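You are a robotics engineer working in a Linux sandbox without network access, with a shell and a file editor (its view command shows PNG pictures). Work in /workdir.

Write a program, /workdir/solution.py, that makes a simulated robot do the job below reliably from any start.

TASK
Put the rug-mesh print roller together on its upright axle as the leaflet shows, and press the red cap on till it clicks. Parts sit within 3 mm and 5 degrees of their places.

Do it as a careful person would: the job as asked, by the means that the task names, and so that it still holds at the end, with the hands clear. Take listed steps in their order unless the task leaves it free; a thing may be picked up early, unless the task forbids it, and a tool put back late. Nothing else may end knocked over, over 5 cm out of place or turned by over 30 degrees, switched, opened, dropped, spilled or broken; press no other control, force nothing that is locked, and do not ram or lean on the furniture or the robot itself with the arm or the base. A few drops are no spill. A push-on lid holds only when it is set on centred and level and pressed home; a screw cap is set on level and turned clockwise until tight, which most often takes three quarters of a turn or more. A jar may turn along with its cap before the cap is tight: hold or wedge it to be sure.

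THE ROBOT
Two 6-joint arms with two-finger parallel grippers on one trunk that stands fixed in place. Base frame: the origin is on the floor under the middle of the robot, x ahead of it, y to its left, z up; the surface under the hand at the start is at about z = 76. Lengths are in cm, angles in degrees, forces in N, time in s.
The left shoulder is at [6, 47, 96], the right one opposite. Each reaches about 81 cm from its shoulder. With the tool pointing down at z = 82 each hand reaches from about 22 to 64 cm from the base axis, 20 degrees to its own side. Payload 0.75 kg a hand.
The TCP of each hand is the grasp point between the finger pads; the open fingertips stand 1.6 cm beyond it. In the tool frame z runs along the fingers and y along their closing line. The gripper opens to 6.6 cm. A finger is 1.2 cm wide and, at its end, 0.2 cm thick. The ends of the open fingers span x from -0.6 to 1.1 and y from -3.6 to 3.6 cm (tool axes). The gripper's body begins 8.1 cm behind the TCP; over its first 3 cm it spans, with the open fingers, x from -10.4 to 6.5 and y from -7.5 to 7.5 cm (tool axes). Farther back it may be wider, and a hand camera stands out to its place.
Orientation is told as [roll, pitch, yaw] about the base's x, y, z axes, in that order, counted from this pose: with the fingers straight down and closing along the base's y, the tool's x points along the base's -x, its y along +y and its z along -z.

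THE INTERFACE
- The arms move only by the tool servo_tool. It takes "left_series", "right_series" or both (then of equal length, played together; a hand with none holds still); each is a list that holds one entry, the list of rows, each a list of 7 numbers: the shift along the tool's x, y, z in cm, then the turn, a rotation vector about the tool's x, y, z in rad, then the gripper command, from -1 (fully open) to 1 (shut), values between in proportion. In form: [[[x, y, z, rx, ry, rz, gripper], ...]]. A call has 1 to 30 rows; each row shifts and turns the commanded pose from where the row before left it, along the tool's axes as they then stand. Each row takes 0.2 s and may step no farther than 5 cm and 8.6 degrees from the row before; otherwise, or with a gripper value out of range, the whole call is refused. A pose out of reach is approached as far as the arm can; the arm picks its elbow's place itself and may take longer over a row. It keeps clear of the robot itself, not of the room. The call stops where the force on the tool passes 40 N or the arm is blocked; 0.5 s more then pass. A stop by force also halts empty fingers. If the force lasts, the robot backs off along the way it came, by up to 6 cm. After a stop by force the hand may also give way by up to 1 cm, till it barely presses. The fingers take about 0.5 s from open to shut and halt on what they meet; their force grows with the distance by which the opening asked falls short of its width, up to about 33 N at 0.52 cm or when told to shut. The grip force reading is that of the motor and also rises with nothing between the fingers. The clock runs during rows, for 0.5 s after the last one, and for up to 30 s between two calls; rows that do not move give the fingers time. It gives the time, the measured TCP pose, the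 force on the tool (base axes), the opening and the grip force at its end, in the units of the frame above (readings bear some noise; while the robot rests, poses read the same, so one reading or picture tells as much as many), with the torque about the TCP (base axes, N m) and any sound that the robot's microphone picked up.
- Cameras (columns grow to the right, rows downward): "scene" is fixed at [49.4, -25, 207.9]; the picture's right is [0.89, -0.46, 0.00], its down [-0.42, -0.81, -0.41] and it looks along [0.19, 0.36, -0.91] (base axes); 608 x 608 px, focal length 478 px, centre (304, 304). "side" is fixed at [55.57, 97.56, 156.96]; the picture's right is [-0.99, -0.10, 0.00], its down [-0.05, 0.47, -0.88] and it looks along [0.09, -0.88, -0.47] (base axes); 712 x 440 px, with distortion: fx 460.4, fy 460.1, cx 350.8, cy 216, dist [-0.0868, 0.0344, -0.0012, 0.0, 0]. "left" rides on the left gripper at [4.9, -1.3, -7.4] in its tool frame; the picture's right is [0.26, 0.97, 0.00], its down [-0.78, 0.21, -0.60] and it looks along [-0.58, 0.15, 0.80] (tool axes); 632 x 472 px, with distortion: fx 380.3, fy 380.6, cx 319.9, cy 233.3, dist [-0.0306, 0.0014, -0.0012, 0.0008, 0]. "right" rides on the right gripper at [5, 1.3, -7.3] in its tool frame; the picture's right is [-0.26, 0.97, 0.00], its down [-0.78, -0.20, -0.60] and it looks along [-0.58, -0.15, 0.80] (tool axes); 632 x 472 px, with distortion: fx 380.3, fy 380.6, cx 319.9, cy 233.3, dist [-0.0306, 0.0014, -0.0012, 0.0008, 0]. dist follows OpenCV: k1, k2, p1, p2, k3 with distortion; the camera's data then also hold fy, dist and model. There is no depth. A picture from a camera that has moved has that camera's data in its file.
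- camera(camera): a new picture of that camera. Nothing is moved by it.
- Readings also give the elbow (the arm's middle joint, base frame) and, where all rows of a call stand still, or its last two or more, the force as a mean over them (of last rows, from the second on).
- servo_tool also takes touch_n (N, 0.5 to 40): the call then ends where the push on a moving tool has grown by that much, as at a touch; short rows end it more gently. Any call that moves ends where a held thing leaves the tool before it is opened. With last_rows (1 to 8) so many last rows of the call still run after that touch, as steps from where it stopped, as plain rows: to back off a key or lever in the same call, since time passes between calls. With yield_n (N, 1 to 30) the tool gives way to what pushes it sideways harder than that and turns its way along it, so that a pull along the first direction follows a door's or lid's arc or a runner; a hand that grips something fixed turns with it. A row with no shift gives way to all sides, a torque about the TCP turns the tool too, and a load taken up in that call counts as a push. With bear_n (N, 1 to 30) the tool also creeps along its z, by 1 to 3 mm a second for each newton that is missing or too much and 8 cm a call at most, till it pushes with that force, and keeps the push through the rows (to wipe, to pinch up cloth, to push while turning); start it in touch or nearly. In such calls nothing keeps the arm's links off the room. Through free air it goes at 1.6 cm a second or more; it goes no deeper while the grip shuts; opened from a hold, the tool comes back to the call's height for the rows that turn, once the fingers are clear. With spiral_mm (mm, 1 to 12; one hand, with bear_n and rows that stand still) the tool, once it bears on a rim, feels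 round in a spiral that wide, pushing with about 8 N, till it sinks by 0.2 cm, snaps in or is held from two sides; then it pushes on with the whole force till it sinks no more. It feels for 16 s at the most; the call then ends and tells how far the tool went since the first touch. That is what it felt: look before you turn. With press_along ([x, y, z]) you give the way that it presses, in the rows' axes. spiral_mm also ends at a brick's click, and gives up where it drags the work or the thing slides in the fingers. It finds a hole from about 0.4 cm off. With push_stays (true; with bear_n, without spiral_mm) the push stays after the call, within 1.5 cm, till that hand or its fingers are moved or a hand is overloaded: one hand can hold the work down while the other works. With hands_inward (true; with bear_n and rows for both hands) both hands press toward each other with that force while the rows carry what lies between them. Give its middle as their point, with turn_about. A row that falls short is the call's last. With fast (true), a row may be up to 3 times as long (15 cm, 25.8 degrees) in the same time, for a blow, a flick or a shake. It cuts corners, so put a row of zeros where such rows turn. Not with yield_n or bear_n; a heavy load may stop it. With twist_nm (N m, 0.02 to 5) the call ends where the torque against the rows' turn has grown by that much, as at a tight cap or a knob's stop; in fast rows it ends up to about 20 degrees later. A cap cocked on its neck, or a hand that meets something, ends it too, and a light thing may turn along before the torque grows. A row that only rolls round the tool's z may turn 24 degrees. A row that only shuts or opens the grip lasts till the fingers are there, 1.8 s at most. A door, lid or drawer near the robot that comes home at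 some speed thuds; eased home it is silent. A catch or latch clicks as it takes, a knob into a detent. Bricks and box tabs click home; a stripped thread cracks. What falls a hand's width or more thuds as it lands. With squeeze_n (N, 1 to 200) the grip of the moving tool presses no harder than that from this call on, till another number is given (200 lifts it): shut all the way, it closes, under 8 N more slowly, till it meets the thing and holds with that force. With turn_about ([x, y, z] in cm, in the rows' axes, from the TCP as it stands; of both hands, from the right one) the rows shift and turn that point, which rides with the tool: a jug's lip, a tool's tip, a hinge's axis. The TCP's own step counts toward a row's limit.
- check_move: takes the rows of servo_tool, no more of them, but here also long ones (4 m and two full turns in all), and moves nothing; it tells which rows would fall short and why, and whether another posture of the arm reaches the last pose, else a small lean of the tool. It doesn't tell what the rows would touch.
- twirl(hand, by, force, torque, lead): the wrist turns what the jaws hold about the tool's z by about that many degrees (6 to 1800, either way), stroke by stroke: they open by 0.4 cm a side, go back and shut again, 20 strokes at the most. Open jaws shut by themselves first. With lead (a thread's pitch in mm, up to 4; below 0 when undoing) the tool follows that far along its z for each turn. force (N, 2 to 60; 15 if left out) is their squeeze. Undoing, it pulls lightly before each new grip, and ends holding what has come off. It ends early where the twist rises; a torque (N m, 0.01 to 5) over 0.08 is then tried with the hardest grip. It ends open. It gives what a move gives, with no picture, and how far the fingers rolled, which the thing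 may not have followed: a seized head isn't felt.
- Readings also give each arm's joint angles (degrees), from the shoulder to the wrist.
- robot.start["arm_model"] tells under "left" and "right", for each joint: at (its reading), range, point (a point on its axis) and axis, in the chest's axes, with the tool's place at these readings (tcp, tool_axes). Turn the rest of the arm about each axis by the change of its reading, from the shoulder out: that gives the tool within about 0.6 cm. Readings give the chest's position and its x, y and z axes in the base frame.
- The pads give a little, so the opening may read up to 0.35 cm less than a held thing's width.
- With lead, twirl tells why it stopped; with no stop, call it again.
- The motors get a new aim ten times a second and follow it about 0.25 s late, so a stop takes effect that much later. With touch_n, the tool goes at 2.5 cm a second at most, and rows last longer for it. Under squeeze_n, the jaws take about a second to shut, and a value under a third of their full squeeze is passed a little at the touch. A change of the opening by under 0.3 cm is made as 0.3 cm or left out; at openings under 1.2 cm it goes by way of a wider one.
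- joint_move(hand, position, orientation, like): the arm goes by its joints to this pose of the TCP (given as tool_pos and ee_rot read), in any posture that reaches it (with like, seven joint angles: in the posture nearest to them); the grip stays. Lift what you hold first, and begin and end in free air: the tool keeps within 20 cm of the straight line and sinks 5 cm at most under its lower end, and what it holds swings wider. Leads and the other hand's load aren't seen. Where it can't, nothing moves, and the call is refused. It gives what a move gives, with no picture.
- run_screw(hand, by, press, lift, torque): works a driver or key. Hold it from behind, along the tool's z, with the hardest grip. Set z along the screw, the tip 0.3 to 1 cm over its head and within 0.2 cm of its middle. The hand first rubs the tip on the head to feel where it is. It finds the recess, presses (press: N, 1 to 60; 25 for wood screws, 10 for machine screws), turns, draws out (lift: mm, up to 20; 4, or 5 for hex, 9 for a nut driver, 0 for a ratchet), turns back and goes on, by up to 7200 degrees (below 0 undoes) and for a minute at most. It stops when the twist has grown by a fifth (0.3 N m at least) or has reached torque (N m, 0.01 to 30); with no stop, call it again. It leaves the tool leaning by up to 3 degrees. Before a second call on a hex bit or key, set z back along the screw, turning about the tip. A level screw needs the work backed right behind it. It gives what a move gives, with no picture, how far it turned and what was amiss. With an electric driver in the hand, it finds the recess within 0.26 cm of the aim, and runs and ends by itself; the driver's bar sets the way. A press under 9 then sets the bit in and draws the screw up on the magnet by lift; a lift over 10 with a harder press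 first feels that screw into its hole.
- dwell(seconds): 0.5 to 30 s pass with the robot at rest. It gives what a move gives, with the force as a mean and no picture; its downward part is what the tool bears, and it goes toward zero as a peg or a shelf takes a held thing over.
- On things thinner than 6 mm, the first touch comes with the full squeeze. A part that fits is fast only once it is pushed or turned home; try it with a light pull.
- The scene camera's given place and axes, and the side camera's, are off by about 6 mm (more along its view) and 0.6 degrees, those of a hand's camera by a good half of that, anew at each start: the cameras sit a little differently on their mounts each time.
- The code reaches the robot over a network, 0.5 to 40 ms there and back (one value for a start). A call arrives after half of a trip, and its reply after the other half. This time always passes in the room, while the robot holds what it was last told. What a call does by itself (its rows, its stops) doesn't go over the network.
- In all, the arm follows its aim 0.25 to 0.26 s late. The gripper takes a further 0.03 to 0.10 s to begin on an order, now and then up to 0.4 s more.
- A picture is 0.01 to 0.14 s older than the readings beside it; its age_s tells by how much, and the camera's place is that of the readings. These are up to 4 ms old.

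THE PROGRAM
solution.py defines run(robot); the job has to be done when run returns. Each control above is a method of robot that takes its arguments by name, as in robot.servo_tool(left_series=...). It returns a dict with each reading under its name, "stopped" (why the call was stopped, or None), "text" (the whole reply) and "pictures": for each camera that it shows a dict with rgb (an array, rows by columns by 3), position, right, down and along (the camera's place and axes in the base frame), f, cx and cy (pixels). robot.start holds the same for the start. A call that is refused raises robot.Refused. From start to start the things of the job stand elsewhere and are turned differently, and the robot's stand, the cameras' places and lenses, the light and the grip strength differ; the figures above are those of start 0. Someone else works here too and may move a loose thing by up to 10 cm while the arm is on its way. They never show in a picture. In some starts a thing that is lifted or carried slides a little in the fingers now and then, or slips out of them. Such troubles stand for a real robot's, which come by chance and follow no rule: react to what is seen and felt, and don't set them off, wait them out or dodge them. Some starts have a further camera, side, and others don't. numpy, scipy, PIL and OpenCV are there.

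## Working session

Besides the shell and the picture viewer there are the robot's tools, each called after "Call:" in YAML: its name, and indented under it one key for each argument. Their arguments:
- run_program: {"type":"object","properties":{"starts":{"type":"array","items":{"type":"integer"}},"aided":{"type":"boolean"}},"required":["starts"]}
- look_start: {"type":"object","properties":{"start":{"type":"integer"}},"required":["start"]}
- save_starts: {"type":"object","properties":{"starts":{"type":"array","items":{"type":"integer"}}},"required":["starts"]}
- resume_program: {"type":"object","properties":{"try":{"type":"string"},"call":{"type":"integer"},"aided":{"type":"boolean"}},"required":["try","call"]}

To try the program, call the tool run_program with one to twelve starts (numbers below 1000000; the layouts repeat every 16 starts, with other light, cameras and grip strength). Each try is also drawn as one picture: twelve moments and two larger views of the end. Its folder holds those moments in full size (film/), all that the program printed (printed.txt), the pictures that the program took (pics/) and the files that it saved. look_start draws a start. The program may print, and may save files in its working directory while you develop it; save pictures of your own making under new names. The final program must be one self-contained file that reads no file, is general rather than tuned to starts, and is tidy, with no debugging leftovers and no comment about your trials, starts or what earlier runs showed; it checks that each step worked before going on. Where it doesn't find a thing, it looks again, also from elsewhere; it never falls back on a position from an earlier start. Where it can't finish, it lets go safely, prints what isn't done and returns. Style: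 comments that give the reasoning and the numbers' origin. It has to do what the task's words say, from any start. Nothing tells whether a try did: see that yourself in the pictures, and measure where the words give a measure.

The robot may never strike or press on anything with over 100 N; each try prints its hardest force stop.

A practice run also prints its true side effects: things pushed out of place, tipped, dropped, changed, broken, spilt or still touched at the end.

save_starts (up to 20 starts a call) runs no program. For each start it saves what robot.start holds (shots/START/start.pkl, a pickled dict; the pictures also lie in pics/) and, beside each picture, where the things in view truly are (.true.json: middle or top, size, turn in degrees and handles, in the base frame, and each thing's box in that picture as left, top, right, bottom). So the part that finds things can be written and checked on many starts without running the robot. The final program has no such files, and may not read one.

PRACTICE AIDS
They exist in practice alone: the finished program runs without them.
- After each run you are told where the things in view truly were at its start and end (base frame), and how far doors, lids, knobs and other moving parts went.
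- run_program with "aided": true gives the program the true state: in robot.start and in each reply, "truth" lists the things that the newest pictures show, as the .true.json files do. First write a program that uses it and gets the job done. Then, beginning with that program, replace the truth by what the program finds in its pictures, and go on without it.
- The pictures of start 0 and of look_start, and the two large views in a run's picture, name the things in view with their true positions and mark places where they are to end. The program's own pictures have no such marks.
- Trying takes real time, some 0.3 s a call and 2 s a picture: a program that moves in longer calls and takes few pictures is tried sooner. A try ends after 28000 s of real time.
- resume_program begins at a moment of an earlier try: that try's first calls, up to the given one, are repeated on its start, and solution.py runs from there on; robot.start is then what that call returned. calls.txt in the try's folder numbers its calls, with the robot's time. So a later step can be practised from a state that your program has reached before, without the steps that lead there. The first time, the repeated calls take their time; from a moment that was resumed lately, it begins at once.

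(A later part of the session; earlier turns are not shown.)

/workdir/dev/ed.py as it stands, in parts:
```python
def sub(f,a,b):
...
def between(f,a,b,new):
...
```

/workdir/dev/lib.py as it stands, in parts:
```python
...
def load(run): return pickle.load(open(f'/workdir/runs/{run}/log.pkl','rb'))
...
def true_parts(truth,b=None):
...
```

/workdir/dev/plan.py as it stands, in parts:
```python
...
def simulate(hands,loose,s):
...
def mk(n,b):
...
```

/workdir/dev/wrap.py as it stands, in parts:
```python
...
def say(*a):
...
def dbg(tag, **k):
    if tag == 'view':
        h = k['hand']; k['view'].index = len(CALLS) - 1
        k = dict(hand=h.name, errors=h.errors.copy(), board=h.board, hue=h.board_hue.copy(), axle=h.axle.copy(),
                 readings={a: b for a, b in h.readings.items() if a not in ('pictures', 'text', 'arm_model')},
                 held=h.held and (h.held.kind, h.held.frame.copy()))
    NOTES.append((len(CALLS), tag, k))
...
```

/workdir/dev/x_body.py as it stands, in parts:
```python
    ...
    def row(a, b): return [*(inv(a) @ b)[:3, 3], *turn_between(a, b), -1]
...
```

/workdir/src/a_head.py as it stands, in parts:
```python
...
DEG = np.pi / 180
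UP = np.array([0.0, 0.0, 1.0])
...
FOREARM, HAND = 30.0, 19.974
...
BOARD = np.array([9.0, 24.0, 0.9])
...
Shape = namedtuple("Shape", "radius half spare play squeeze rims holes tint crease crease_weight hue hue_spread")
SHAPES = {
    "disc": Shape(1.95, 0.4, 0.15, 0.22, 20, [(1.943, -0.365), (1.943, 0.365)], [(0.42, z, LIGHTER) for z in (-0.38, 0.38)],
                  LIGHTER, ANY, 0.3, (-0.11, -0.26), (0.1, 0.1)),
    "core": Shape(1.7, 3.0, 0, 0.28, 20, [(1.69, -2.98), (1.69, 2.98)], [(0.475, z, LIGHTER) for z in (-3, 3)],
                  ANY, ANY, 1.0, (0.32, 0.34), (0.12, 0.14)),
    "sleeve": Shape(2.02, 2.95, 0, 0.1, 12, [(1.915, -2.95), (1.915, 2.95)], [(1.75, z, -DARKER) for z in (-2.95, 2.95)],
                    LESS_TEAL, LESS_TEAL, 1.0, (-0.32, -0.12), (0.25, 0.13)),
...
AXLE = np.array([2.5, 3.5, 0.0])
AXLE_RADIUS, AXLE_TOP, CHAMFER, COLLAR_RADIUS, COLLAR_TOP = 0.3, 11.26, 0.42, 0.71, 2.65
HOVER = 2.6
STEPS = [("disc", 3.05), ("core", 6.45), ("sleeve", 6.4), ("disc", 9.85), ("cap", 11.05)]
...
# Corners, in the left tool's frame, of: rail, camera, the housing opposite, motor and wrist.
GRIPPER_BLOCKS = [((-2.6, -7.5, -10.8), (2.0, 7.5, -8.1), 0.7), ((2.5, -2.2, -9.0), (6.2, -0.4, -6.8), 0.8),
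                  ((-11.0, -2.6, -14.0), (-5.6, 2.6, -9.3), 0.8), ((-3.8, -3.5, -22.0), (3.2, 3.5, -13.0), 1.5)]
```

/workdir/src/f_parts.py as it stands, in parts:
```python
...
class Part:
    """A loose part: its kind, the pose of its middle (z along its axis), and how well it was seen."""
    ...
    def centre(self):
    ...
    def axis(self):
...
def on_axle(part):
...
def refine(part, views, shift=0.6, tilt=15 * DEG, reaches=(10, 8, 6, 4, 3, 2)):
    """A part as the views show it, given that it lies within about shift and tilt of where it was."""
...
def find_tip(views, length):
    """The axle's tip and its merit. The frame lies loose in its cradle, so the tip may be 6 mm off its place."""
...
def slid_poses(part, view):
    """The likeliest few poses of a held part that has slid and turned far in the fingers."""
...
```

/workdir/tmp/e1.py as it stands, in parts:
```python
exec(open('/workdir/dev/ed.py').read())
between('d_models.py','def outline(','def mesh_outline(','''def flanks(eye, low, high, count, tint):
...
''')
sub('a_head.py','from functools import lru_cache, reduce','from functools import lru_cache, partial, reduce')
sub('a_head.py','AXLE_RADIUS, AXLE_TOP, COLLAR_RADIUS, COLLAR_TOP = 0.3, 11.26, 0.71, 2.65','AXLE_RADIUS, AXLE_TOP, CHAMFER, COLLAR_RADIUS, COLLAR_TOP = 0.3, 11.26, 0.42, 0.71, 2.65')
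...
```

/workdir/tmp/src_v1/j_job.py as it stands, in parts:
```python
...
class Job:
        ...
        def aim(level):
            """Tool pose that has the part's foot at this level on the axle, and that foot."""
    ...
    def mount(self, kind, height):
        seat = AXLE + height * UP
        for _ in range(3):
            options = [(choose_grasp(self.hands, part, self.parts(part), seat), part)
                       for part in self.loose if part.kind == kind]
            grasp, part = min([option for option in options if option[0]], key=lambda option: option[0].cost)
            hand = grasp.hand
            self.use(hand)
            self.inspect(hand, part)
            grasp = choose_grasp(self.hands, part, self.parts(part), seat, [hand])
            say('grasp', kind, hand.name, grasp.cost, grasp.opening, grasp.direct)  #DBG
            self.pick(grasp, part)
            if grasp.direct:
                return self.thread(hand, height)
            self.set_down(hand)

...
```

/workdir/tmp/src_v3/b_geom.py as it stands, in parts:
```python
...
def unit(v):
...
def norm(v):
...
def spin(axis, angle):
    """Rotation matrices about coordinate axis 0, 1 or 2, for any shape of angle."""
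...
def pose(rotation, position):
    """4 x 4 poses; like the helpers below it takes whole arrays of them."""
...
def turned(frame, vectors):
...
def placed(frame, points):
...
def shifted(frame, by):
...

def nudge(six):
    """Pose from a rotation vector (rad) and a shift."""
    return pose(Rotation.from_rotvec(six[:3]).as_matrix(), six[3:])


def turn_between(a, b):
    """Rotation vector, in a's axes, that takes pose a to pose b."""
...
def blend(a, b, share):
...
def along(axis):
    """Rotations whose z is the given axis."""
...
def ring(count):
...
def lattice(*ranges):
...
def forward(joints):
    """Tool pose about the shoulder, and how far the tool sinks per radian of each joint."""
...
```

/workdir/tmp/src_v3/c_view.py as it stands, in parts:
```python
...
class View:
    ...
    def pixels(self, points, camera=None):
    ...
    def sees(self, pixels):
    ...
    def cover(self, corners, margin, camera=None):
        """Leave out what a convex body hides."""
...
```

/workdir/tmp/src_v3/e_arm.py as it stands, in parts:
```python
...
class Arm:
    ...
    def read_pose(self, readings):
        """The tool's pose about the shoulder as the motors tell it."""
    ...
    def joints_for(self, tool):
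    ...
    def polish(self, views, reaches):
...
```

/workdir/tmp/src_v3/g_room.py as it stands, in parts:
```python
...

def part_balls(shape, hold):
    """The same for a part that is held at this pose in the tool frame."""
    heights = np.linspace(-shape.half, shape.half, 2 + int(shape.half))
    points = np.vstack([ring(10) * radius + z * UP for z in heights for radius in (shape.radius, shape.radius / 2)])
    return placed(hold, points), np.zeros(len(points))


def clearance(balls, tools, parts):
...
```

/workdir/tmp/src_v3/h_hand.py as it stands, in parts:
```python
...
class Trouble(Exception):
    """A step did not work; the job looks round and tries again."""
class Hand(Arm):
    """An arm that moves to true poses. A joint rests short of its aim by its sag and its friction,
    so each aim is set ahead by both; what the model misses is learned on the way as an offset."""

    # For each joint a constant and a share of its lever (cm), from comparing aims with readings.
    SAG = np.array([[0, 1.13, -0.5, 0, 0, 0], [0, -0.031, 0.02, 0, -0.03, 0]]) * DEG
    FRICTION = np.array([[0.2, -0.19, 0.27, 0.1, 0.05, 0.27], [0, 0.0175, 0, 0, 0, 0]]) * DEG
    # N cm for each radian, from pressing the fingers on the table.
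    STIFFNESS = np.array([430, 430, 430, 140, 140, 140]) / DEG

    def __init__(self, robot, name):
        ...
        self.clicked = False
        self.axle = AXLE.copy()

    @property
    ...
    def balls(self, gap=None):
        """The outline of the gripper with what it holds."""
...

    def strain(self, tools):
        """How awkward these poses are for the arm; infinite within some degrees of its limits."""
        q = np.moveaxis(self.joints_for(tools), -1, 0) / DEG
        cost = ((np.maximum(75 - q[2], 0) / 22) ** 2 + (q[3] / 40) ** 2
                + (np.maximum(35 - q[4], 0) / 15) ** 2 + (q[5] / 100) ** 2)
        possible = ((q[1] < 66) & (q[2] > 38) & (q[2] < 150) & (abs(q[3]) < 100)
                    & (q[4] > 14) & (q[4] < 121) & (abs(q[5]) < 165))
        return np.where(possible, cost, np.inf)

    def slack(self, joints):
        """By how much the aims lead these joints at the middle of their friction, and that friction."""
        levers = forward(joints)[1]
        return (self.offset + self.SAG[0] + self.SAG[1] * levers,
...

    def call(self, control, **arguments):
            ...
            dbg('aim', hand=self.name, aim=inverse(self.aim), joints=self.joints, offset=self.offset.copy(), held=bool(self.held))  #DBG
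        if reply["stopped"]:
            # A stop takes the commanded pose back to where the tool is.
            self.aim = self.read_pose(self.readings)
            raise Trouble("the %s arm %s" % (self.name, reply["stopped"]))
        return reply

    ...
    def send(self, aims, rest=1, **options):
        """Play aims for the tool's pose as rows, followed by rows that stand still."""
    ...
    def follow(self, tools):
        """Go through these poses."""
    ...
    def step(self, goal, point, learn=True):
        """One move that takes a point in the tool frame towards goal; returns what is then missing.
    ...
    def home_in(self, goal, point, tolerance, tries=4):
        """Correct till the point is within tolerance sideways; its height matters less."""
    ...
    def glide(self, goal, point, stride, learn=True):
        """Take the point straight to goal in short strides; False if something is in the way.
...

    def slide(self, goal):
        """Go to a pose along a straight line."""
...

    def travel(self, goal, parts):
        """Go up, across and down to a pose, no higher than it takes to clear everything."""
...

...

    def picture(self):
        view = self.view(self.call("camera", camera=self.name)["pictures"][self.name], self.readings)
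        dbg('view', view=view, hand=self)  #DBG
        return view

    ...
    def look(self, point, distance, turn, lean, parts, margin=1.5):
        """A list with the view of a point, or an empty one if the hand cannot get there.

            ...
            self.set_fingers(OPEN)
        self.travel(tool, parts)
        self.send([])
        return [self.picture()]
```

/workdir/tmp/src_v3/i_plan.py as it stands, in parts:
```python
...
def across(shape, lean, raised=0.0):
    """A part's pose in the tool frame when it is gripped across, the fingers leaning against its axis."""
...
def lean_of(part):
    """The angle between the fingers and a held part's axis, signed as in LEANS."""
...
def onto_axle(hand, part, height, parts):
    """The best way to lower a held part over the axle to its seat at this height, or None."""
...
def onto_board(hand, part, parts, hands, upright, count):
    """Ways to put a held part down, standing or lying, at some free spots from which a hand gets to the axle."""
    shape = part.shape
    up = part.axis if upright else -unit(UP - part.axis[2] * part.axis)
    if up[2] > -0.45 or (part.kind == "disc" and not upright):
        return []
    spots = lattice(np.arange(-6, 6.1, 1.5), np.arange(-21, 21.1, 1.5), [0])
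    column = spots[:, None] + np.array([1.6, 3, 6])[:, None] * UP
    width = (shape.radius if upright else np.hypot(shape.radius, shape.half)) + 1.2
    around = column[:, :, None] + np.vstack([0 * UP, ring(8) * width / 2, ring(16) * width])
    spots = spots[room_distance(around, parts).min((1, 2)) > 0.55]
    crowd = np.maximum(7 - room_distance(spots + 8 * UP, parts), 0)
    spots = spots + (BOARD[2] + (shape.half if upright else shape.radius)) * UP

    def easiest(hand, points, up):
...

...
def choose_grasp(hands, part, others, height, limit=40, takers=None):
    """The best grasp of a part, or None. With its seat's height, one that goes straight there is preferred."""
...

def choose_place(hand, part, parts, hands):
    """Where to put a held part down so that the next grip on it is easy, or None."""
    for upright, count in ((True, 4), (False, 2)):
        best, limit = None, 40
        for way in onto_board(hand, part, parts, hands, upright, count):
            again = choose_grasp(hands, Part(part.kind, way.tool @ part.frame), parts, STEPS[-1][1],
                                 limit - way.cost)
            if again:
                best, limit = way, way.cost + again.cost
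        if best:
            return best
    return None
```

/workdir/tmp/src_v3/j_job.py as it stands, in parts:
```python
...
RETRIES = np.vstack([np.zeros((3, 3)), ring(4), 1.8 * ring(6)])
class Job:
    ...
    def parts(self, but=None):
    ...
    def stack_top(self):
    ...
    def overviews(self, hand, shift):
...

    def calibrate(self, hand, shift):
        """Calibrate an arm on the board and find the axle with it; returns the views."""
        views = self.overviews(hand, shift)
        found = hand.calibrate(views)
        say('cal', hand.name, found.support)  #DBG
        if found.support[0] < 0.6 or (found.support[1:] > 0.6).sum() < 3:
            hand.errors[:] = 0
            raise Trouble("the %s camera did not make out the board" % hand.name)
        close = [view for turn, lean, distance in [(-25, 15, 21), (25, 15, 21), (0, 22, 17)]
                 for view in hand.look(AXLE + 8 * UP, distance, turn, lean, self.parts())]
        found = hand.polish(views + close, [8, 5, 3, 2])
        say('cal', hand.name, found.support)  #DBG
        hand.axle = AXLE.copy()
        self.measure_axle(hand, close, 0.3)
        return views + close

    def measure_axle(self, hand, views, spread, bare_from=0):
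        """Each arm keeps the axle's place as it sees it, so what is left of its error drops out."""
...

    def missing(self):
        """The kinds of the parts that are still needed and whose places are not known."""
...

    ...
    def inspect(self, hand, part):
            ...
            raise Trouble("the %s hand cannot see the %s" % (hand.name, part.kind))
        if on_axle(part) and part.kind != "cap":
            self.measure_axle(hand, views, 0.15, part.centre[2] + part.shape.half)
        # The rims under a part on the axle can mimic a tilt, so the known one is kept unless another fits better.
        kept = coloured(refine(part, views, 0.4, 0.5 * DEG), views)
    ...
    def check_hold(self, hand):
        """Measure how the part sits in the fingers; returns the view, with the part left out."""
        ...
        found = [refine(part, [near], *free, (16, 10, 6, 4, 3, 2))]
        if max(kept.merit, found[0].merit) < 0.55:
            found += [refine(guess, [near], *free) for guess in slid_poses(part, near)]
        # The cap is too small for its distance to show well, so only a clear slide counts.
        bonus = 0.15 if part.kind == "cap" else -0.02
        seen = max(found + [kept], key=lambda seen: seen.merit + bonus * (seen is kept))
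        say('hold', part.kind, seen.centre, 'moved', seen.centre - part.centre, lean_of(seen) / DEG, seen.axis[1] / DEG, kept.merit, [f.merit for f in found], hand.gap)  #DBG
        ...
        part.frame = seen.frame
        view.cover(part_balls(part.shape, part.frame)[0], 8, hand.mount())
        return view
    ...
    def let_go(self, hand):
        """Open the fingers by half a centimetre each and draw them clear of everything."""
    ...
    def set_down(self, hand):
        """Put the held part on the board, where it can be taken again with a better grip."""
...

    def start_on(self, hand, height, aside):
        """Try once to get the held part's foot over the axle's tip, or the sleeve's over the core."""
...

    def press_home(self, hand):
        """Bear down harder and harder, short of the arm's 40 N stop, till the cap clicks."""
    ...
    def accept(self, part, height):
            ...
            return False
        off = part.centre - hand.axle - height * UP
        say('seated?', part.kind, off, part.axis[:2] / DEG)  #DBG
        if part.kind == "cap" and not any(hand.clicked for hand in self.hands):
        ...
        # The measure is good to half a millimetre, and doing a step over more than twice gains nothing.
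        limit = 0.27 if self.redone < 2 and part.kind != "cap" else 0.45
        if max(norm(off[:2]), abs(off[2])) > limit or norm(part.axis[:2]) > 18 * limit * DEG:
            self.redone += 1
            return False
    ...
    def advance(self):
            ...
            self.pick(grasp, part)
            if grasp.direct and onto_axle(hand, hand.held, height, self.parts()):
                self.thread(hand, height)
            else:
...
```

View /workdir/tmp/a.png

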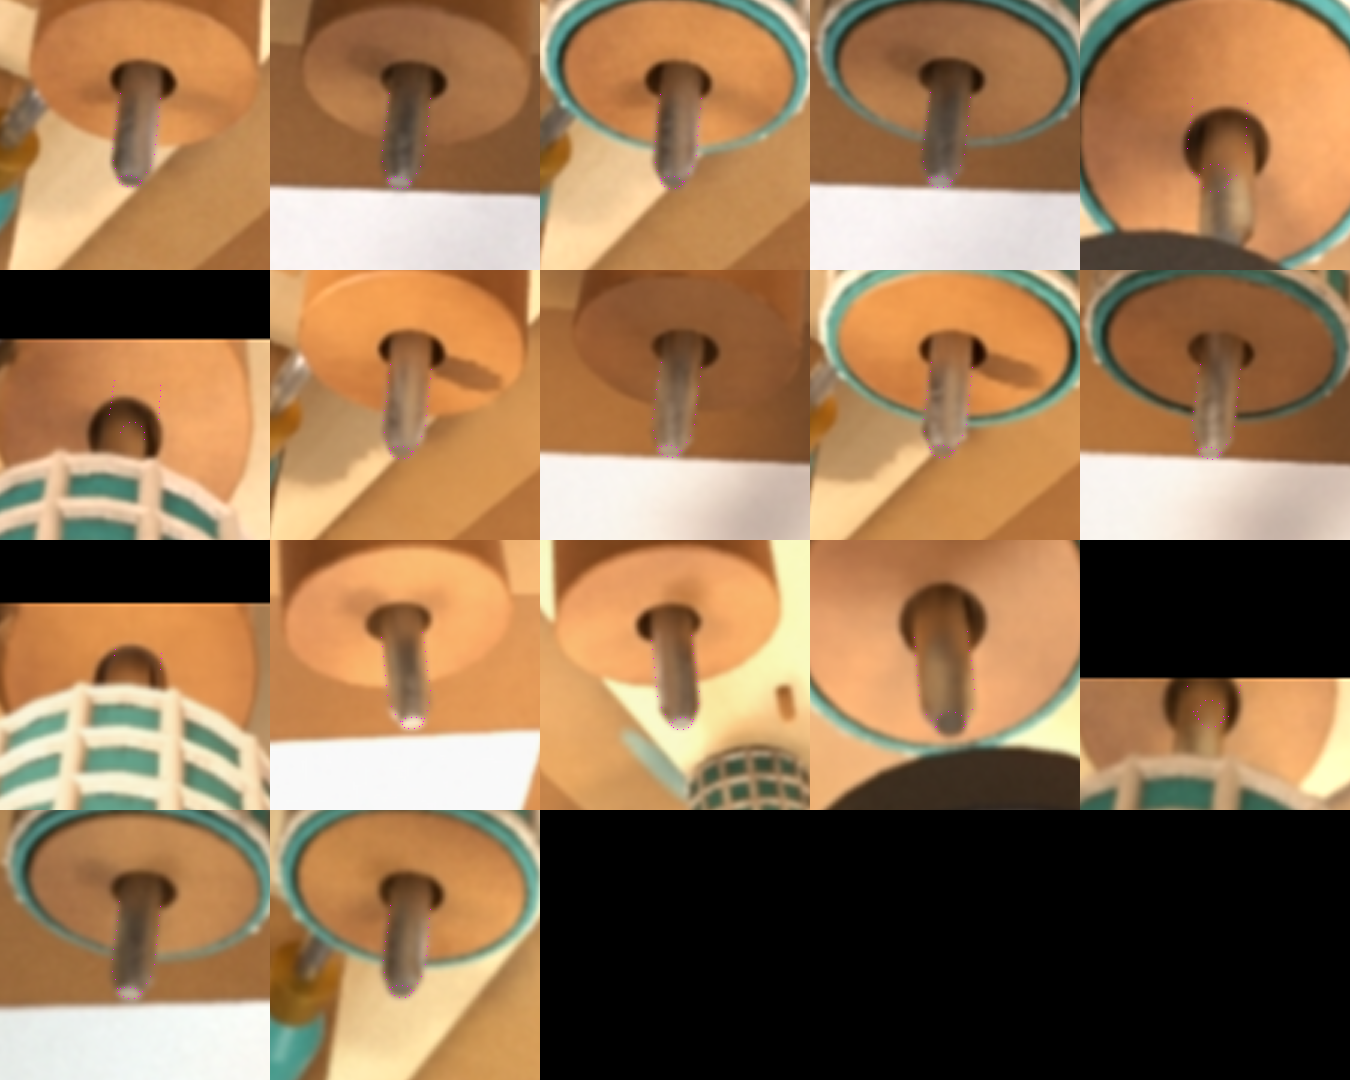

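```bash
cd /workdir && python - <<'EOF'
exec(open('/workdir/dev/lib.py').read())
L=load('010_start14')
n=0
for i,c in enumerate(L['calls']):
    if 'out of reach' in c[2]['text']:
        n+=1
        if n<3: print(i+1,list(c[2].keys())); print(c[2]['text'][:900]); print('--')
print(n)
for r in ('010_start0','010_start5','010_start7','010_start3'):
    L=load(r); print(r,[i+1 for i,c in enumerate(L['calls']) if 'out of reach' in c[2]['text']])
    firsts=set(c[2]['text'].split('\n')[0][:100] for c in L['calls']); print(list(firsts)[:6])
EOF
cat runs/011_start14/notes.txt | cut -c1-220 | head -40
```

```text
695 ['stopped', 'text', 'time_s', 'left_tool_pos', 'left_ee_rot', 'left_contact_force', 'left_torque', 'left_finger_gap', 'left_grip_force', 'left_joint angles', 'left_elbow', 'right_tool_pos', 'right_ee_rot', 'right_contact_force', 'right_torque', 'right_finger_gap', 'right_grip_force', 'right_joint angles', 'right_elbow', 'right hand out of reach, approached as far as the arm can', "right joints allow a turn about the tool's z of", 'chest position', 'chest axes', 'pictures']
time_s: 881.7
left_tool_pos: [26.45, 37.61, 102.43]
left_ee_rot: [1.1, 1.2, -26.5]
left_contact_force: [0.0, -0.1, -0.4]
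left_torque: [0.0, 0.02, -0.01]
left_finger_gap: 6.58
left_grip_force: 0.0
left_joint angles: [25.7, -24.2, 0.0, 120.7, -1.1, 84.7, -0.7]
left_elbow: [-0.2, 50.0, 125.82]
right_tool_pos: [29.62, -9.08, 83.38]
right_ee_rot: [-2.1, 41.7, 173.9]
right_contact_force: [1.1, 0.4, 2.8]
right_torque: [-0.1, 0.0, -0.06]
right_finger_gap: 3.1
right_grip_force: 0.0
right_joint angles: [75.0, 27.5, 0.0, 108.5, -57.4, 50.7, -59.0]
right_elbow: [10.91, -28.5, 119.91]
right hand out of reach, approached as far as the arm can: row 2 (row 2: the arm would meet the robot's body; short by 0.5 cm and 0.0 degrees)
right joints allow a turn about the tool's z of: [230.0, -110.0]
chest position: [0.01, 0.0, 96.0]
chest axes: [[1.0, 0.0, 0.0], [0.0, 1.0, 0.0], [0.0, 0.0, 1.0]]
--
696 ['stopped', 'text', 'time_s', 'left_tool_pos', 'left_ee_rot', 'left_contact_force', 'left_torque', 'left_finger_gap', 'left_grip_force', 'left_joint angles', 'left_elbow', 'right_tool_pos', 'right_ee_rot', 'right_contact_force', 'right_torque', 'right_finger_gap', 'right_grip_force', 'right_joint angles', 'right_elbow', 'right hand out of reach, approached as far as the arm can', "right joints allow a turn about the tool's z of", 'chest position', 'chest axes', 'pictures']
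time_s: 882.5
left_tool_pos: [26.45, 37.61, 102.43]
left_ee_rot: [1.1, 1.2, -26.5]
left_contact_force: [0.7, -1.8, 0.0]
left_torque: [-0.01, -0.02, 0.0]
left_finger_gap: 6.58
left_grip_force: 0.0
left_joint angles: [25.7, -24.2, 0.0, 120.7, -1.1, 84.7, -0.7]
left_elbow: [-0.2, 50.0, 125.82]
right_tool_pos: [29.62, -9.09, 83.35]
right_ee_rot: [-2.1, 41.7, 174.0]
right_contact_force: [1.2, 0.7, 3.2]
right_torque: [-0.11, 0.03, -0.03]
right_finger_gap: 3.1
right_grip_force: 0.1
right_joint angles: [75.0, 27.6, 0.0, 108.5, -57.4, 50.6, -59.0]
right_elbow: [10.9, -28.5, 119.8]
right hand out of reach, approached as far as the arm can: row 1 (row 1: the arm would meet the robot's body; short by 2.2 cm and 0.0 degrees)
right joints allow a turn about the tool's z of: [230.0, -110.0]
chest position: [0.01, 0.0, 96.0]
chest axes: [[1.0, 0.0, 0.0], [0.0, 1.0, 0.0], [0.0, 0.0, 1.0]]
--
7
010_start0 []
['time_s: 203.6', 'time_s: 351.3', 'time_s: 222.1', 'time_s: 366.1', 'time_s: 272.8', 'time_s: 252.1']
010_start5 []
['time_s: 348.3', 'time_s: 350.2', 'time_s: 223.9', 'time_s: 389.9', 'time_s: 227.7', 'time_s: 286.9']
010_start7 []
['time_s: 118.2', 'time_s: 110.6', 'time_s: 31.6', 'time_s: 96.3', 'time_s: 102.0', 'time_s: 34.6']
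010_start3 []
['time_s: 685.6', 'time_s: 451.5', 'time_s: 672.5', 'time_s: 116.6', 'time_s: 43.4', 'time_s: 422.2']
  2 0 0 (32 -15 70) (-24 0 0) right hand would fall short: row 3 (row 3: the arm would meet the robot's body; short by 16.3 cm and 0.0 degrees; no clear posture reaches the last pose from here)
  3 0 0 (32 -15 76) (-24 0 0) right hand would fall short: row 3 (row 3: the arm would meet the robot's body; short by 15.8 cm and 0.0 degrees; no clear posture reaches the last pose from here)
  4 0 0 (32 -15 80) (-24 0 0) right hand would fall short: row 3 (row 3: the arm would meet the robot's body; short by 11.9 cm and 0.0 degrees; no clear posture reaches the last pose from here)
  5 0 0 (32 -15 85) (-24 0 0) right hand would fall short: row 3 (row 3: the arm would meet the robot's body; short by 10.8 cm and 0.0 degrees; no clear posture reaches the last pose from here)
  6 0 0 (32 -15 88) (-24 0 0) every row is in reach
  7 0 0 (32 -15 92) (-24 0 0) every row is in reach
  8 0 0 (32 -30 80) (-24 0 0) right hand would fall short: row 3 (row 3: the arm would meet the robot's body; short by 11.7 cm and 0.0 degrees; no clear posture reaches the last pose from here)
  9 0 0 (32 0 80) (-24 0 0) right hand would fall short: row 1, 3 (row 1: the arm is stretched; short by 2.2 cm and 0.0 degrees; no clear posture reaches the last pose from here)
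 10 0 0 (10 -15 108) (0 0 -25) right hand would fall short: row 3 (row 3: the arm would meet the robot's body; short by 2.4 cm and 0.0 degrees; no clear posture reaches the last pose from here)
 11 0 0 (14 -15 108) (0 0 -25) right hand would fall short: row 3 (row 3: the arm would meet the robot's body; short by 2.4 cm and 0.0 degrees; no clear posture reaches the last pose from here)
 12 0 0 (17 -15 108) (0 0 -25) right hand would fall short: row 3 (row 3: the arm would meet the robot's body; short by 2.4 cm and 0.0 degrees; no clear posture reaches the last pose from here)
 13 170 0 (36 -15 78) (-24 0 0) right hand would fall short: row 3 (row 3: the arm would meet the robot's body; short by 9.6 cm and 0.0 degrees; no clear posture reaches the last pose from here)
 14 176 -42 (38 -9 78) (-20 0 0) right hand would fall short: row 3 (row 3: the arm would meet the robot's body; short by 16.1 cm and 0.0 degrees; no clear posture reaches the last pose from here)
 15 0 30 (38 -9 78) (-20 0 0) right hand would fall short: row 3 (row 3: the arm would meet the robot's body; short by 9.7 cm and 0.0 degrees; no clear posture reaches the last pose from here)
 16 0 50 (42 -9 78) (-24 0 0) right hand would fall short: row 3 (row 3: the arm would meet the robot's body; short by 10.3 cm and 0.0 degrees; no clear posture reaches the last pose from here)
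 17 90 30 (38 -9 78) (-24 0 0) right hand would fall short: row 3 (row 3: the arm would meet the robot's body; short by 11.0 cm and 0.0 degrees; no clear posture reaches the last pose from here)
 18 170 0 (36 -15 81) (-24 0 0) right hand would fall short: row 3 (row 3: the arm would meet the robot's body; short by 8.3 cm and 0.0 degrees; no clear posture reaches the last pose from here)
 19 176 -42 (38 -9 81) (-20 0 0) right hand would fall short: row 3 (row 3: the arm would meet the robot's body; short by 16.1 cm and 0.0 degrees; no clear posture reaches the last pose from here)
 20 0 30 (38 -9 81) (-20 0 0) right hand would fall short: row 3 (row 3: the arm would meet the robot's body; short by 4.3 cm and 0.0 degrees; no clear posture reaches the last pose from here)
 21 0 50 (42 -9 81) (-24 0 0) right hand would fall short: row 3 (row 3: the arm would meet the robot's body; short by 10.3 cm and 0.0 degrees; no clear posture reaches the last pose from here)
 22 90 30 (38 -9 81) (-24 0 0) right hand would fall short: row 3 (row 3: the arm would meet the robot's body; short by 9.7 cm and 0.0 degrees; no clear posture reaches the last pose from here)
 23 170 0 (36 -15 84) (-24 0 0) right hand would fall short: row 3 (row 3: the arm would meet the robot's body; short by 7.0 cm and 0.0 degrees; no clear posture reaches the last pose from here)
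 24 176 -42 (38 -9 84) (-20 0 0) right hand would fall short: row 3 (row 3: the arm would meet the robot's body; short by 0.5 cm and 0.0 degrees; no clear posture reaches the last pose from here)
 25 0 30 (38 -9 84) (-20 0 0) right hand would fall short: row 3 (row 3: the arm would meet the robot's body; short by 0.9 cm and 0.0 degrees; no clear posture reaches the last pose from here)
 26 0 50 (42 -9 84) (-24 0 0) right hand would fall short: row 3 (row 3: the arm would meet the robot's body; short by 0.9 cm and 0.0 degrees; no clear posture reaches the last pose from here)
 27 90 30 (38 -9 84) (-24 0 0) right hand would fall short: row 3 (row 3: the arm would meet the robot's body; short by 7.9 cm and 0.0 degrees; no clear posture reaches the last pose from here)
 28 170 0 (36 -15 88) (-24 0 0) every row is in reach
 29 176 -42 (38 -9 88) (-20 0 0) every row is in reach
 30 0 30 (38 -9 88) (-20 0 0) every row is in reach
 31 0 50 (42 -9 88) (-24 0 0) every row is in reach
 32 90 30 (38 -9 88) (-24 0 0) every row is in reach
 32 calls 32 pics 0 real 8.78 cpu 0.07
```

```bash
cd /workdir && cat > tmp/e2.py <<'EOF'
exec(open('/workdir/dev/ed.py').read())
# constants
sub('h_hand.py','[[0, 1.13, -0.5, 0, 0, 0], [0, -0.031, 0.02, 0, -0.03, 0]]','[[0, 0.41, -1.15, 0, 0, 0], [0, -0.031, 0.02, 0, -0.03, 0]]')
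sub('h_hand.py','[[0.2, -0.19, 0.27, 0.1, 0.05, 0.27], [0, 0.0175, 0, 0, 0, 0]]','[[0.28, -0.19, 0.35, 0.1, 0.06, 0.23], [0, 0.0175, 0, 0, 0, 0]]')
sub('h_hand.py','''        self.axle = AXLE.copy()
''','')
sub('a_head.py','''GRIPPER_BLOCKS = [''','''GRIPPER_BLOCKS = [''')
sub('a_head.py','''((-3.8, -3.5, -22.0), (3.2, 3.5, -13.0), 1.5)]
''','''((-3.8, -3.5, -22.0), (3.2, 3.5, -13.0), 1.5)]
# The upper front edge of the robot's own stand in the base frame, as check_move reports it.
STAND_EDGE = np.array([18.3, 0, 83.9])
''')
between('h_hand.py','    def strain(','    def slack(','''    def strain(self, tools):
        """How awkward these poses are for the arm; infinite within some degrees of its limits or near its stand."""
        joints = self.joints_for(tools)
        q = np.moveaxis(joints, -1, 0) / DEG
        cost = ((np.maximum(75 - q[2], 0) / 22) ** 2 + (q[3] / 40) ** 2
                + (np.maximum(35 - q[4], 0) / 15) ** 2 + (q[5] / 100) ** 2)
        possible = ((q[1] < 66) & (q[2] > 38) & (q[2] < 150) & (abs(q[3]) < 100)
                    & (q[4] > 14) & (q[4] < 121) & (abs(q[5]) < 165))
        beyond_edge = shifted(forward(joints)[0], self.shoulder - STAND_EDGE)
        return np.where(possible & (stand_distance(self.side, beyond_edge) > 0.7), cost, np.inf)

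''')
sub('g_room.py','''def part_balls(''','''def stand_distance(side, tools):
    """How far a gripper, posed about the stand's edge, is ahead of or above the stand."""
    ways = spin(1, np.arange(0, 91, 30) * DEG)[..., 2]
    heights, slopes = tools[..., :3, 3] @ ways.T, ways @ tools[..., :3, :3] * [1, side, 1]
    return reduce(np.minimum, [(heights + np.minimum(slopes * low, slopes * high).sum(-1)).max(-1)
                               for low, high, _ in GRIPPER_BLOCKS])


def part_balls(''')
sub('h_hand.py','''        if reply["stopped"]:
            # A stop takes the commanded pose back to where the tool is.
            self.aim = self.read_pose(self.readings)
            raise Trouble("the %s arm %s" % (self.name, reply["stopped"]))
''','''        if reply["stopped"] or "out of reach" in reply["text"]:
            # A stop takes the commanded pose back to where the tool is.
            self.aim = self.read_pose(self.readings)
            raise Trouble("the %s arm: %s" % (self.name, reply["stopped"] or "out of reach"))
''')
between('h_hand.py','    def slide(','    def travel(','''    def slide(self, goal, stride=1.5):
        """Go to a pose along a straight line, neither the fingers nor the wrist by more than stride a row."""
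        start = self.tool
        count = int(max(norm((goal - start)[:3, 3]), HAND * norm(turn_between(start, goal))) / stride) + 1
        self.follow(np.array([blend(start, goal, (k + 1) / count) for k in range(count)]))

''')
sub('b_geom.py','''def nudge(six):''','''def pinned(frame, point, place):
    """The frame, shifted so that a point given in it comes to a place."""
    return shifted(frame, place - placed(frame, point))


def nudge(six):''')
sub('h_hand.py','''    def picture(self):
''','''    def picture(self):
        """A view from the hand's camera, once the arm has come to rest."""
        self.send([])
''')
sub('h_hand.py','''        self.travel(tool, parts)
        self.send([])
        return [self.picture()]''','''        self.travel(tool, parts)
        return [self.picture()]''')
sub('a_head.py','Shape(1.95, 0.4, 0.15, 0.22, 20,','Shape(1.95, 0.4, 0.15, 0.22, 200,')
sub('a_head.py','Shape(1.7, 3.0, 0, 0.28, 20,','Shape(1.7, 3.0, 0, 0.28, 200,')
sub('a_head.py','Shape(2.02, 2.95, 0, 0.1, 12,','Shape(2.02, 2.95, 0, 0.16, 15,')
# planner
sub('i_plan.py','''    up = part.axis if upright else -unit(UP - part.axis[2] * part.axis)
    if up[2] > -0.45 or (part.kind == "disc" and not upright):
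        return []
''','''    up = part.axis if upright else -unit(UP - part.axis[2] * part.axis)
    if part.kind == "disc" and not upright:
        # A disc that has swung far round in the fingers is set down aslant, and falls flat.
        up = across(shape, 30 * DEG * np.sign(lean_of(part)))[:3, 2]
    if up[2] > -0.45:
        return []
''')
sub('i_plan.py','''    spots = spots + (BOARD[2] + (shape.half if upright else shape.radius)) * UP
''','''    spots = spots + (BOARD[2] + shape.half * abs(up @ part.axis) + shape.radius * norm(np.cross(up, part.axis))) * UP
''')
between('i_plan.py','def choose_place(',None,'''def choose_place(hand, part, parts, hands):
    """Where to put a held part down, if possible so that the next grip on it is easy; or None."""
    tried = []
    for upright, count in ((True, 4), (False, 2)):
        best, limit = None, 40
        for way in onto_board(hand, part, parts, hands, upright, count):
            tried.append(way)
            again = choose_grasp(hands, Part(part.kind, way.tool @ part.frame), parts, STEPS[-1][1], limit - way.cost)
            if again:
                best, limit = way, way.cost + again.cost
        if best:
            return best
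    return tried[0] if tried else None
''')
# job
between('j_job.py','    def calibrate(self','    def missing(','''    def calibrate(self, hand, shift):
        """Calibrate an arm on the board, at last with views from where it will work; returns the views."""
        views = self.overviews(hand, shift)
        found = hand.calibrate(views)
        say('cal', hand.name, found.support)  #DBG
        if found.support[0] < 0.6 or (found.support[1:] > 0.6).sum() < 3:
            hand.errors[:] = 0
            raise Trouble("the %s camera did not make out the board" % hand.name)
        views += [view for turn, lean, distance in [(-25, 15, 21), (25, 15, 21), (0, 22, 17)]
                  for view in hand.look(AXLE + 8 * UP, distance, turn, lean, self.parts())]
        found = hand.polish(views, [8, 5, 3, 2])
        say('cal', hand.name, found.support, 'tip', *find_tip(views[-3:], AXLE_TOP - self.stack_top()))  #DBG
        return views

''')
sub('j_job.py','''        if on_axle(part) and part.kind != "cap":
            self.measure_axle(hand, views, 0.15, part.centre[2] + part.shape.half)
''','')
sub('j_job.py','''        if max(kept.merit, found[0].merit) < 0.55:
            found += [refine(guess, [near], *free) for guess in slid_poses(part, near)]
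''','''        if max(kept.merit, found[0].merit) < 0.55:
            # Among so many poses a wrong one may fit by chance, so a far slide has to be plain to see.
            far = [refine(guess, [near], *free) for guess in slid_poses(part, near)]
            found += [seen for seen in far if seen.merit > max(0.5, kept.merit + 0.12, found[0].merit + 0.12)]
''')
sub('j_job.py','view.cover(part_balls(part.shape, part.frame)[0], 8, hand.mount())','view.cover(part_balls(part.shape, part.frame)[0], 6, hand.mount())')
between('j_job.py','    def start_on(','    def press_home(','''    def find_mouth(self, hand, view):
        """Where the held part's foot has to go: to the axle's tip, or for the sleeve to the top of the core.

        The held part hides that place, so the hand looks past it from both sides. view tells what it hides.
        """
        sleeve, above, views = hand.held.kind == "sleeve", hand.tool, []
        target = AXLE + (self.stack_top() * UP + 1.9 * ring(12) if sleeve else AXLE_TOP * UP + 0.8 * ring(12))
        left = unit(above[:3, 1] * [1, 1, 0])
        for side in (-1, 1):
            moves = lattice(np.arange(-1, 3.1), side * np.arange(1.5, 5.1, 0.5), [0, 1.5])
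            tools = shifted(above, moves @ [np.cross(left, UP), left, UP])
            cost = (0.02 * norm(moves) + 0.005 * hand.strain(tools) + (clearance(hand.balls(), tools, self.parts()) < 0.8)
                    - view.sees(view.pixels(target, tools @ hand.mount())).mean(1))
            hand.slide(tools[cost.argmin()])
            views.append(self.check_hold(hand))
        if sleeve:
            core = refine(self.stack[-1], views, [0.3, 0.3, 0.04], 1 * DEG)
            mouth, merit = core.centre + core.shape.half * core.axis, core.merit
        else:
            mouth, merit = find_tip(views, AXLE_TOP - self.stack_top())
        say('mouth', mouth, merit)  #DBG
        if merit < 0.35:
            raise Trouble("the %s is not where it was" % ("core" if sleeve else "axle"))
        return mouth

    def poise(self, hand, goal):
        """Bring the held part's foot down to goal, and begin anew if it ends too far aside."""
        part = hand.held
        for _ in range(3):
            hand.glide(goal + 0.65 * UP, part.foot, 0.7)
            self.check_hold(hand)
            hand.glide(goal, part.foot, 0.15)
            say('poised', placed(hand.tool, part.foot) - goal)  #DBG
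            if norm((placed(hand.tool, part.foot) - goal)[:2]) < 0.5 * part.shape.play:
                break

    def hook_sleeve(self, hand, upright, mouth):
        """Start the sleeve on the core, which it fits within a millimetre, closer than the arm can aim.

        Tilted, its low side is hooked over the core's edge and drawn against it, which centres the two.
        """
        part = hand.held
        tilts = upright @ pose(spin(1, np.array([14, -14]) * DEG), np.zeros(3))
        tilted = tilts[(hand.strain(pinned(tilts, part.foot, mouth)) + [0, 2]).argmin()]
        low = unit(turned(tilted, part.axis) * [1, 1, 0])
        hand.slide(pinned(tilted, part.foot, mouth * [1, 1, 0] + (AXLE_TOP + HOVER) * UP))
        self.poise(hand, mouth + 0.25 * low + 0.7 * UP)
        for ahead, height in zip([0.25, 0.25, 0.15, 0.05, -0.05, -0.15, -0.15], np.linspace(0.45, -0.75, 7)):
            hand.step(mouth + ahead * low + height * UP, part.foot, False)
        self.check_hold(hand)
        say('hooked', placed(hand.tool, part.foot) - mouth, low, hand.readings[hand.name + '_contact_force'])  #DBG
        if placed(hand.tool, part.foot)[2] < mouth[2] - 0.45:
            hand.slide(pinned(upright, part.foot, mouth - 1.0 * UP), 0.6)
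            hand.glide(mouth - 1.7 * UP, part.foot, 0.25, False)

    def start_on(self, hand, plan, aside):
        """Try once to get the held part's foot over the axle's tip, or the sleeve's over the core."""
        part = hand.held
        above = pinned(plan.tool, part.foot, AXLE + (AXLE_TOP + HOVER) * UP)
        hand.travel(above, self.parts())
        view = self.check_hold(hand)
        say('hover', plan.cost, plan.drop, turned(hand.tool, part.axis)[:2] / DEG, aside)  #DBG
        if norm(turned(plan.tool, part.axis)[:2]) > 2 * DEG:
            return False
        mouth = self.find_mouth(hand, view) + aside
        if part.kind == "sleeve":
            self.hook_sleeve(hand, above, mouth)
        else:
            hand.slide(pinned(above, part.foot, mouth + HOVER * UP))
            self.poise(hand, mouth + 0.25 * UP)
            hand.glide(mouth - 0.8 * UP, part.foot, 0.2, False)
        self.check_hold(hand)
        sunk = mouth - placed(hand.tool, part.foot)
        say('sunk', sunk, hand.readings[hand.name + '_contact_force'])  #DBG
        return sunk[2] > {"cap": 0.25, "sleeve": 1.0}.get(part.kind, 0.45) and norm(sunk[:2]) < 0.7

    def thread(self, hand, height):
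        """Lower the held part over the axle to its seat and let go; the cap is pressed home first."""
        part = hand.held
        hand.clicked = False
        for aside in RETRIES * part.shape.play:
            plan = onto_axle(hand, part, height, self.parts())
            if not plan:
                return self.set_down(hand)
            if self.start_on(hand, plan, aside):
                break
        else:
            raise Trouble("the %s did not go on the axle" % part.kind)
        # The part is led to the axle's proper place, which takes the frame back there if it has been nudged.
        if part.kind == "cap":
            hand.step(AXLE + placed(hand.tool, part.foot)[2] * UP, part.foot, False)
            self.press_home(hand)
        else:
            seat = AXLE + (height + plan.drop + 0.15) * UP
            if seat[2] + 0.8 < placed(hand.tool, part.centre)[2]:
                hand.glide(seat + 0.6 * UP, part.centre, 0.7, False)
            hand.glide(seat, part.centre, 0.25, False)
            hand.home_in(seat, part.centre, 0.1, 2)
            say('lowered', placed(hand.tool, part.centre) - seat, hand.readings[hand.name + '_contact_force'])  #DBG
        released = self.let_go(hand)
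        released.frame = pose(np.eye(3), released.centre * [1, 1, 0] + height * UP)

''')
sub('j_job.py','''        off = part.centre - hand.axle - height * UP
''','''        off = part.centre - AXLE - height * UP
''')
sub('j_job.py','''        limit = 0.27 if self.redone < 2 and part.kind != "cap" else 0.45
        if max(norm(off[:2]), abs(off[2])) > limit or norm(part.axis[:2]) > 18 * limit * DEG:
''','''        limit = 0.3 if self.redone < 2 and part.kind != "cap" else 0.45
        if abs(off[2]) > limit or norm(part.axis[:2]) > 18 * limit * DEG:
''')
sub('j_job.py','''            if grasp.direct and onto_axle(hand, hand.held, height, self.parts()):
''','''            if grasp.direct:
''')
EOF
python tmp/e2.py && sed -i 's/, axle=h.axle.copy()//' dev/wrap.py && python dev/build.py && python dev/plan.py
```

```text
1755 lines
 0 | disc l c12.3 b52 tight ax d0.0 | core l c0.0 b22 d0.0 | sleeve l c0.1 b14 d0.0 | disc l c1.1 b14 d0.0 | cap r c4.1 b38 d0.0  4s
 1 | disc r c5.9 b38 d0.0 | core l c0.0 b22 d0.0 | sleeve l c1.2 b14 d0.0 | disc l c1.7 b14 d0.0 | cap r c3.9 b30 d0.0  6s
 2 | disc r c7.5 b30 tight ax d0.0 | core r c0.8 b22 d0.0 | sleeve l c1.8 b22 ax d0.0 | disc l c1.6 b30 d0.0 | cap r c0.9 b30 d0.0  4s
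 3 | disc l c3.2 b22 d0.0 | core r c0.2 b30 d0.0 | sleeve r c0.6 b22 d0.0 | disc r c1.3 b22 d0.0 | cap r c1.5 b14 d0.0  5s
 4 | disc l c1.5 b22 d0.0 | core r c0.3 b22 d0.0 | sleeve l c0.7 b22 d0.0 | disc r c1.5 b22 d0.0 | cap r c0.5 b22 d0.0  3s
 5 | disc l c4.2 b38 d0.0 | core l c0.1 b22 d0.0 | sleeve l c0.1 b14 d0.0 | disc l c1.2 b14 d0.0 | cap l c0.5 b30 d0.0  3s
 6 | disc l c1.6 b22 d0.0 | core l c0.1 b14 d0.0 | sleeve r c0.7 b22 d0.0 | disc l c1.2 b14 d0.0 | cap r c2.2 b14 d0.0  3s
 7 | disc l c1.4 b14 d0.0 | core l c0.2 b22 d0.0 | sleeve r c11.8 b-60 ->-6,-9 | sleeve l c0.4 b30 d0.0 | disc l c1.1 b22 d0.0 | cap r c2.2 b22 d0.0  5s
 8 | disc l c1.5 b22 d0.0 | core r c0.5 b30 d0.0 | sleeve l c0.8 b22 d0.0 | disc r c1.1 b22 d0.0 | cap r c1.1 b22 d0.0  3s
 9 | disc r c7.0 b38 ax d0.0 | core l c0.1 b14 d0.0 | sleeve l c0.1 b14 d0.0 | disc l c1.1 b14 d0.0 | cap r c4.2 b38 d0.0  4s
10 | disc r c3.2 b14 d0.0 | core l c0.5 b14 d0.0 | sleeve l c1.1 b30 d0.0 | disc l c0.9 b14 d0.0 | cap r c1.2 b22 d0.0  4s
11 | disc l c1.9 b14 d0.0 | core l c0.3 b22 d0.0 | sleeve l c0.5 b30 d0.0 | disc l c1.2 b14 d0.0 | cap r c4.3 b38 d0.0  4s
12 | disc r c6.0 b14 ->-6,-14 | disc l c2.3 b22 d0.0 | core l c0.6 b14 d0.0 | sleeve l c0.1 b22 d0.0 | disc l c1.4 b22 d0.0 | cap l c0.6 b14 d0.0  8s
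13 | disc r c2.5 b14 d0.0 | core l c9.8 b-60 ->-2,21 | core l c0.3 b14 d0.0 | sleeve r c0.9 b22 d0.0 | disc l c1.2 b14 d0.0 | cap l c2.7 b30 ax d0.0  6s
14 | disc l c2.6 b22 d0.0 | core r c0.8 b22 d0.0 | sleeve l c0.8 b22 d0.0 | disc r c1.2 b22 d0.0 | cap r c15.9 b105 tight ax ->-4,9L | cap l c11.2 b45 ->-6,8 | cap r c0.1 b22 d0.0  15s
15 | disc l c1.3 b14 d0.0 | core l c7.3 b52 d0.0 | sleeve l c0.1 b14 d0.0 | disc r c0.4 b22 d0.0 | cap l c0.1 b14 d0.0  4s
```

```bash
cd /workdir && cat > tmp/t8.py <<'EOF'
__name__='x'
exec(open('/workdir/dev/plan.py').read())
n=14
T=json.load(open(f'/workdir/shots/{n}/pics/000_scene.true.json')); T=T if isinstance(T,list) else T['things']
b=[t for t in T if t['name']=='roller project board'][0]['centre']
for ax,c0 in (([-.99,.09,.05],[-10.42,-4.68,.84]),([-.99,.09,0],[-10.42,-4.68,.85])):
    loose=[]
    for k,c,t in true_parts(T):
        loose.append(Part(k,pose(along(ax),c0)) if k=='cap' else Part(k,pose(np.eye(3),c+[0,0,.02])))
    simulate(mk(n,b),loose,'%2d '%n)
EOF
python tmp/t8.py; grep -h "grasp cap" runs/010_start14/notes.txt
```

```text
14 | disc l c2.6 b22 d0.0 | core r c0.8 b22 d0.0 | sleeve l c0.8 b22 d0.0 | disc r c1.2 b22 d0.0 | cap l c12.0 b-45 ->-3,10 | cap r c0.5 b30 d0.0  7s
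14 | disc l c2.6 b22 d0.0 | core r c0.8 b22 d0.0 | sleeve l c0.8 b22 d0.0 | disc r c1.2 b22 d0.0 | cap l c12.3 b-45 ->-3,10 | cap r c0.5 b30 d0.0  7s
692 grasp cap right 12.30 3.10 [0.00 0.00 1.00] False
762 grasp cap right 5.42 3.10 [0.00 0.00 1.00] True
827 grasp cap right 12.21 3.10 [0.00 0.00 1.00] False
```

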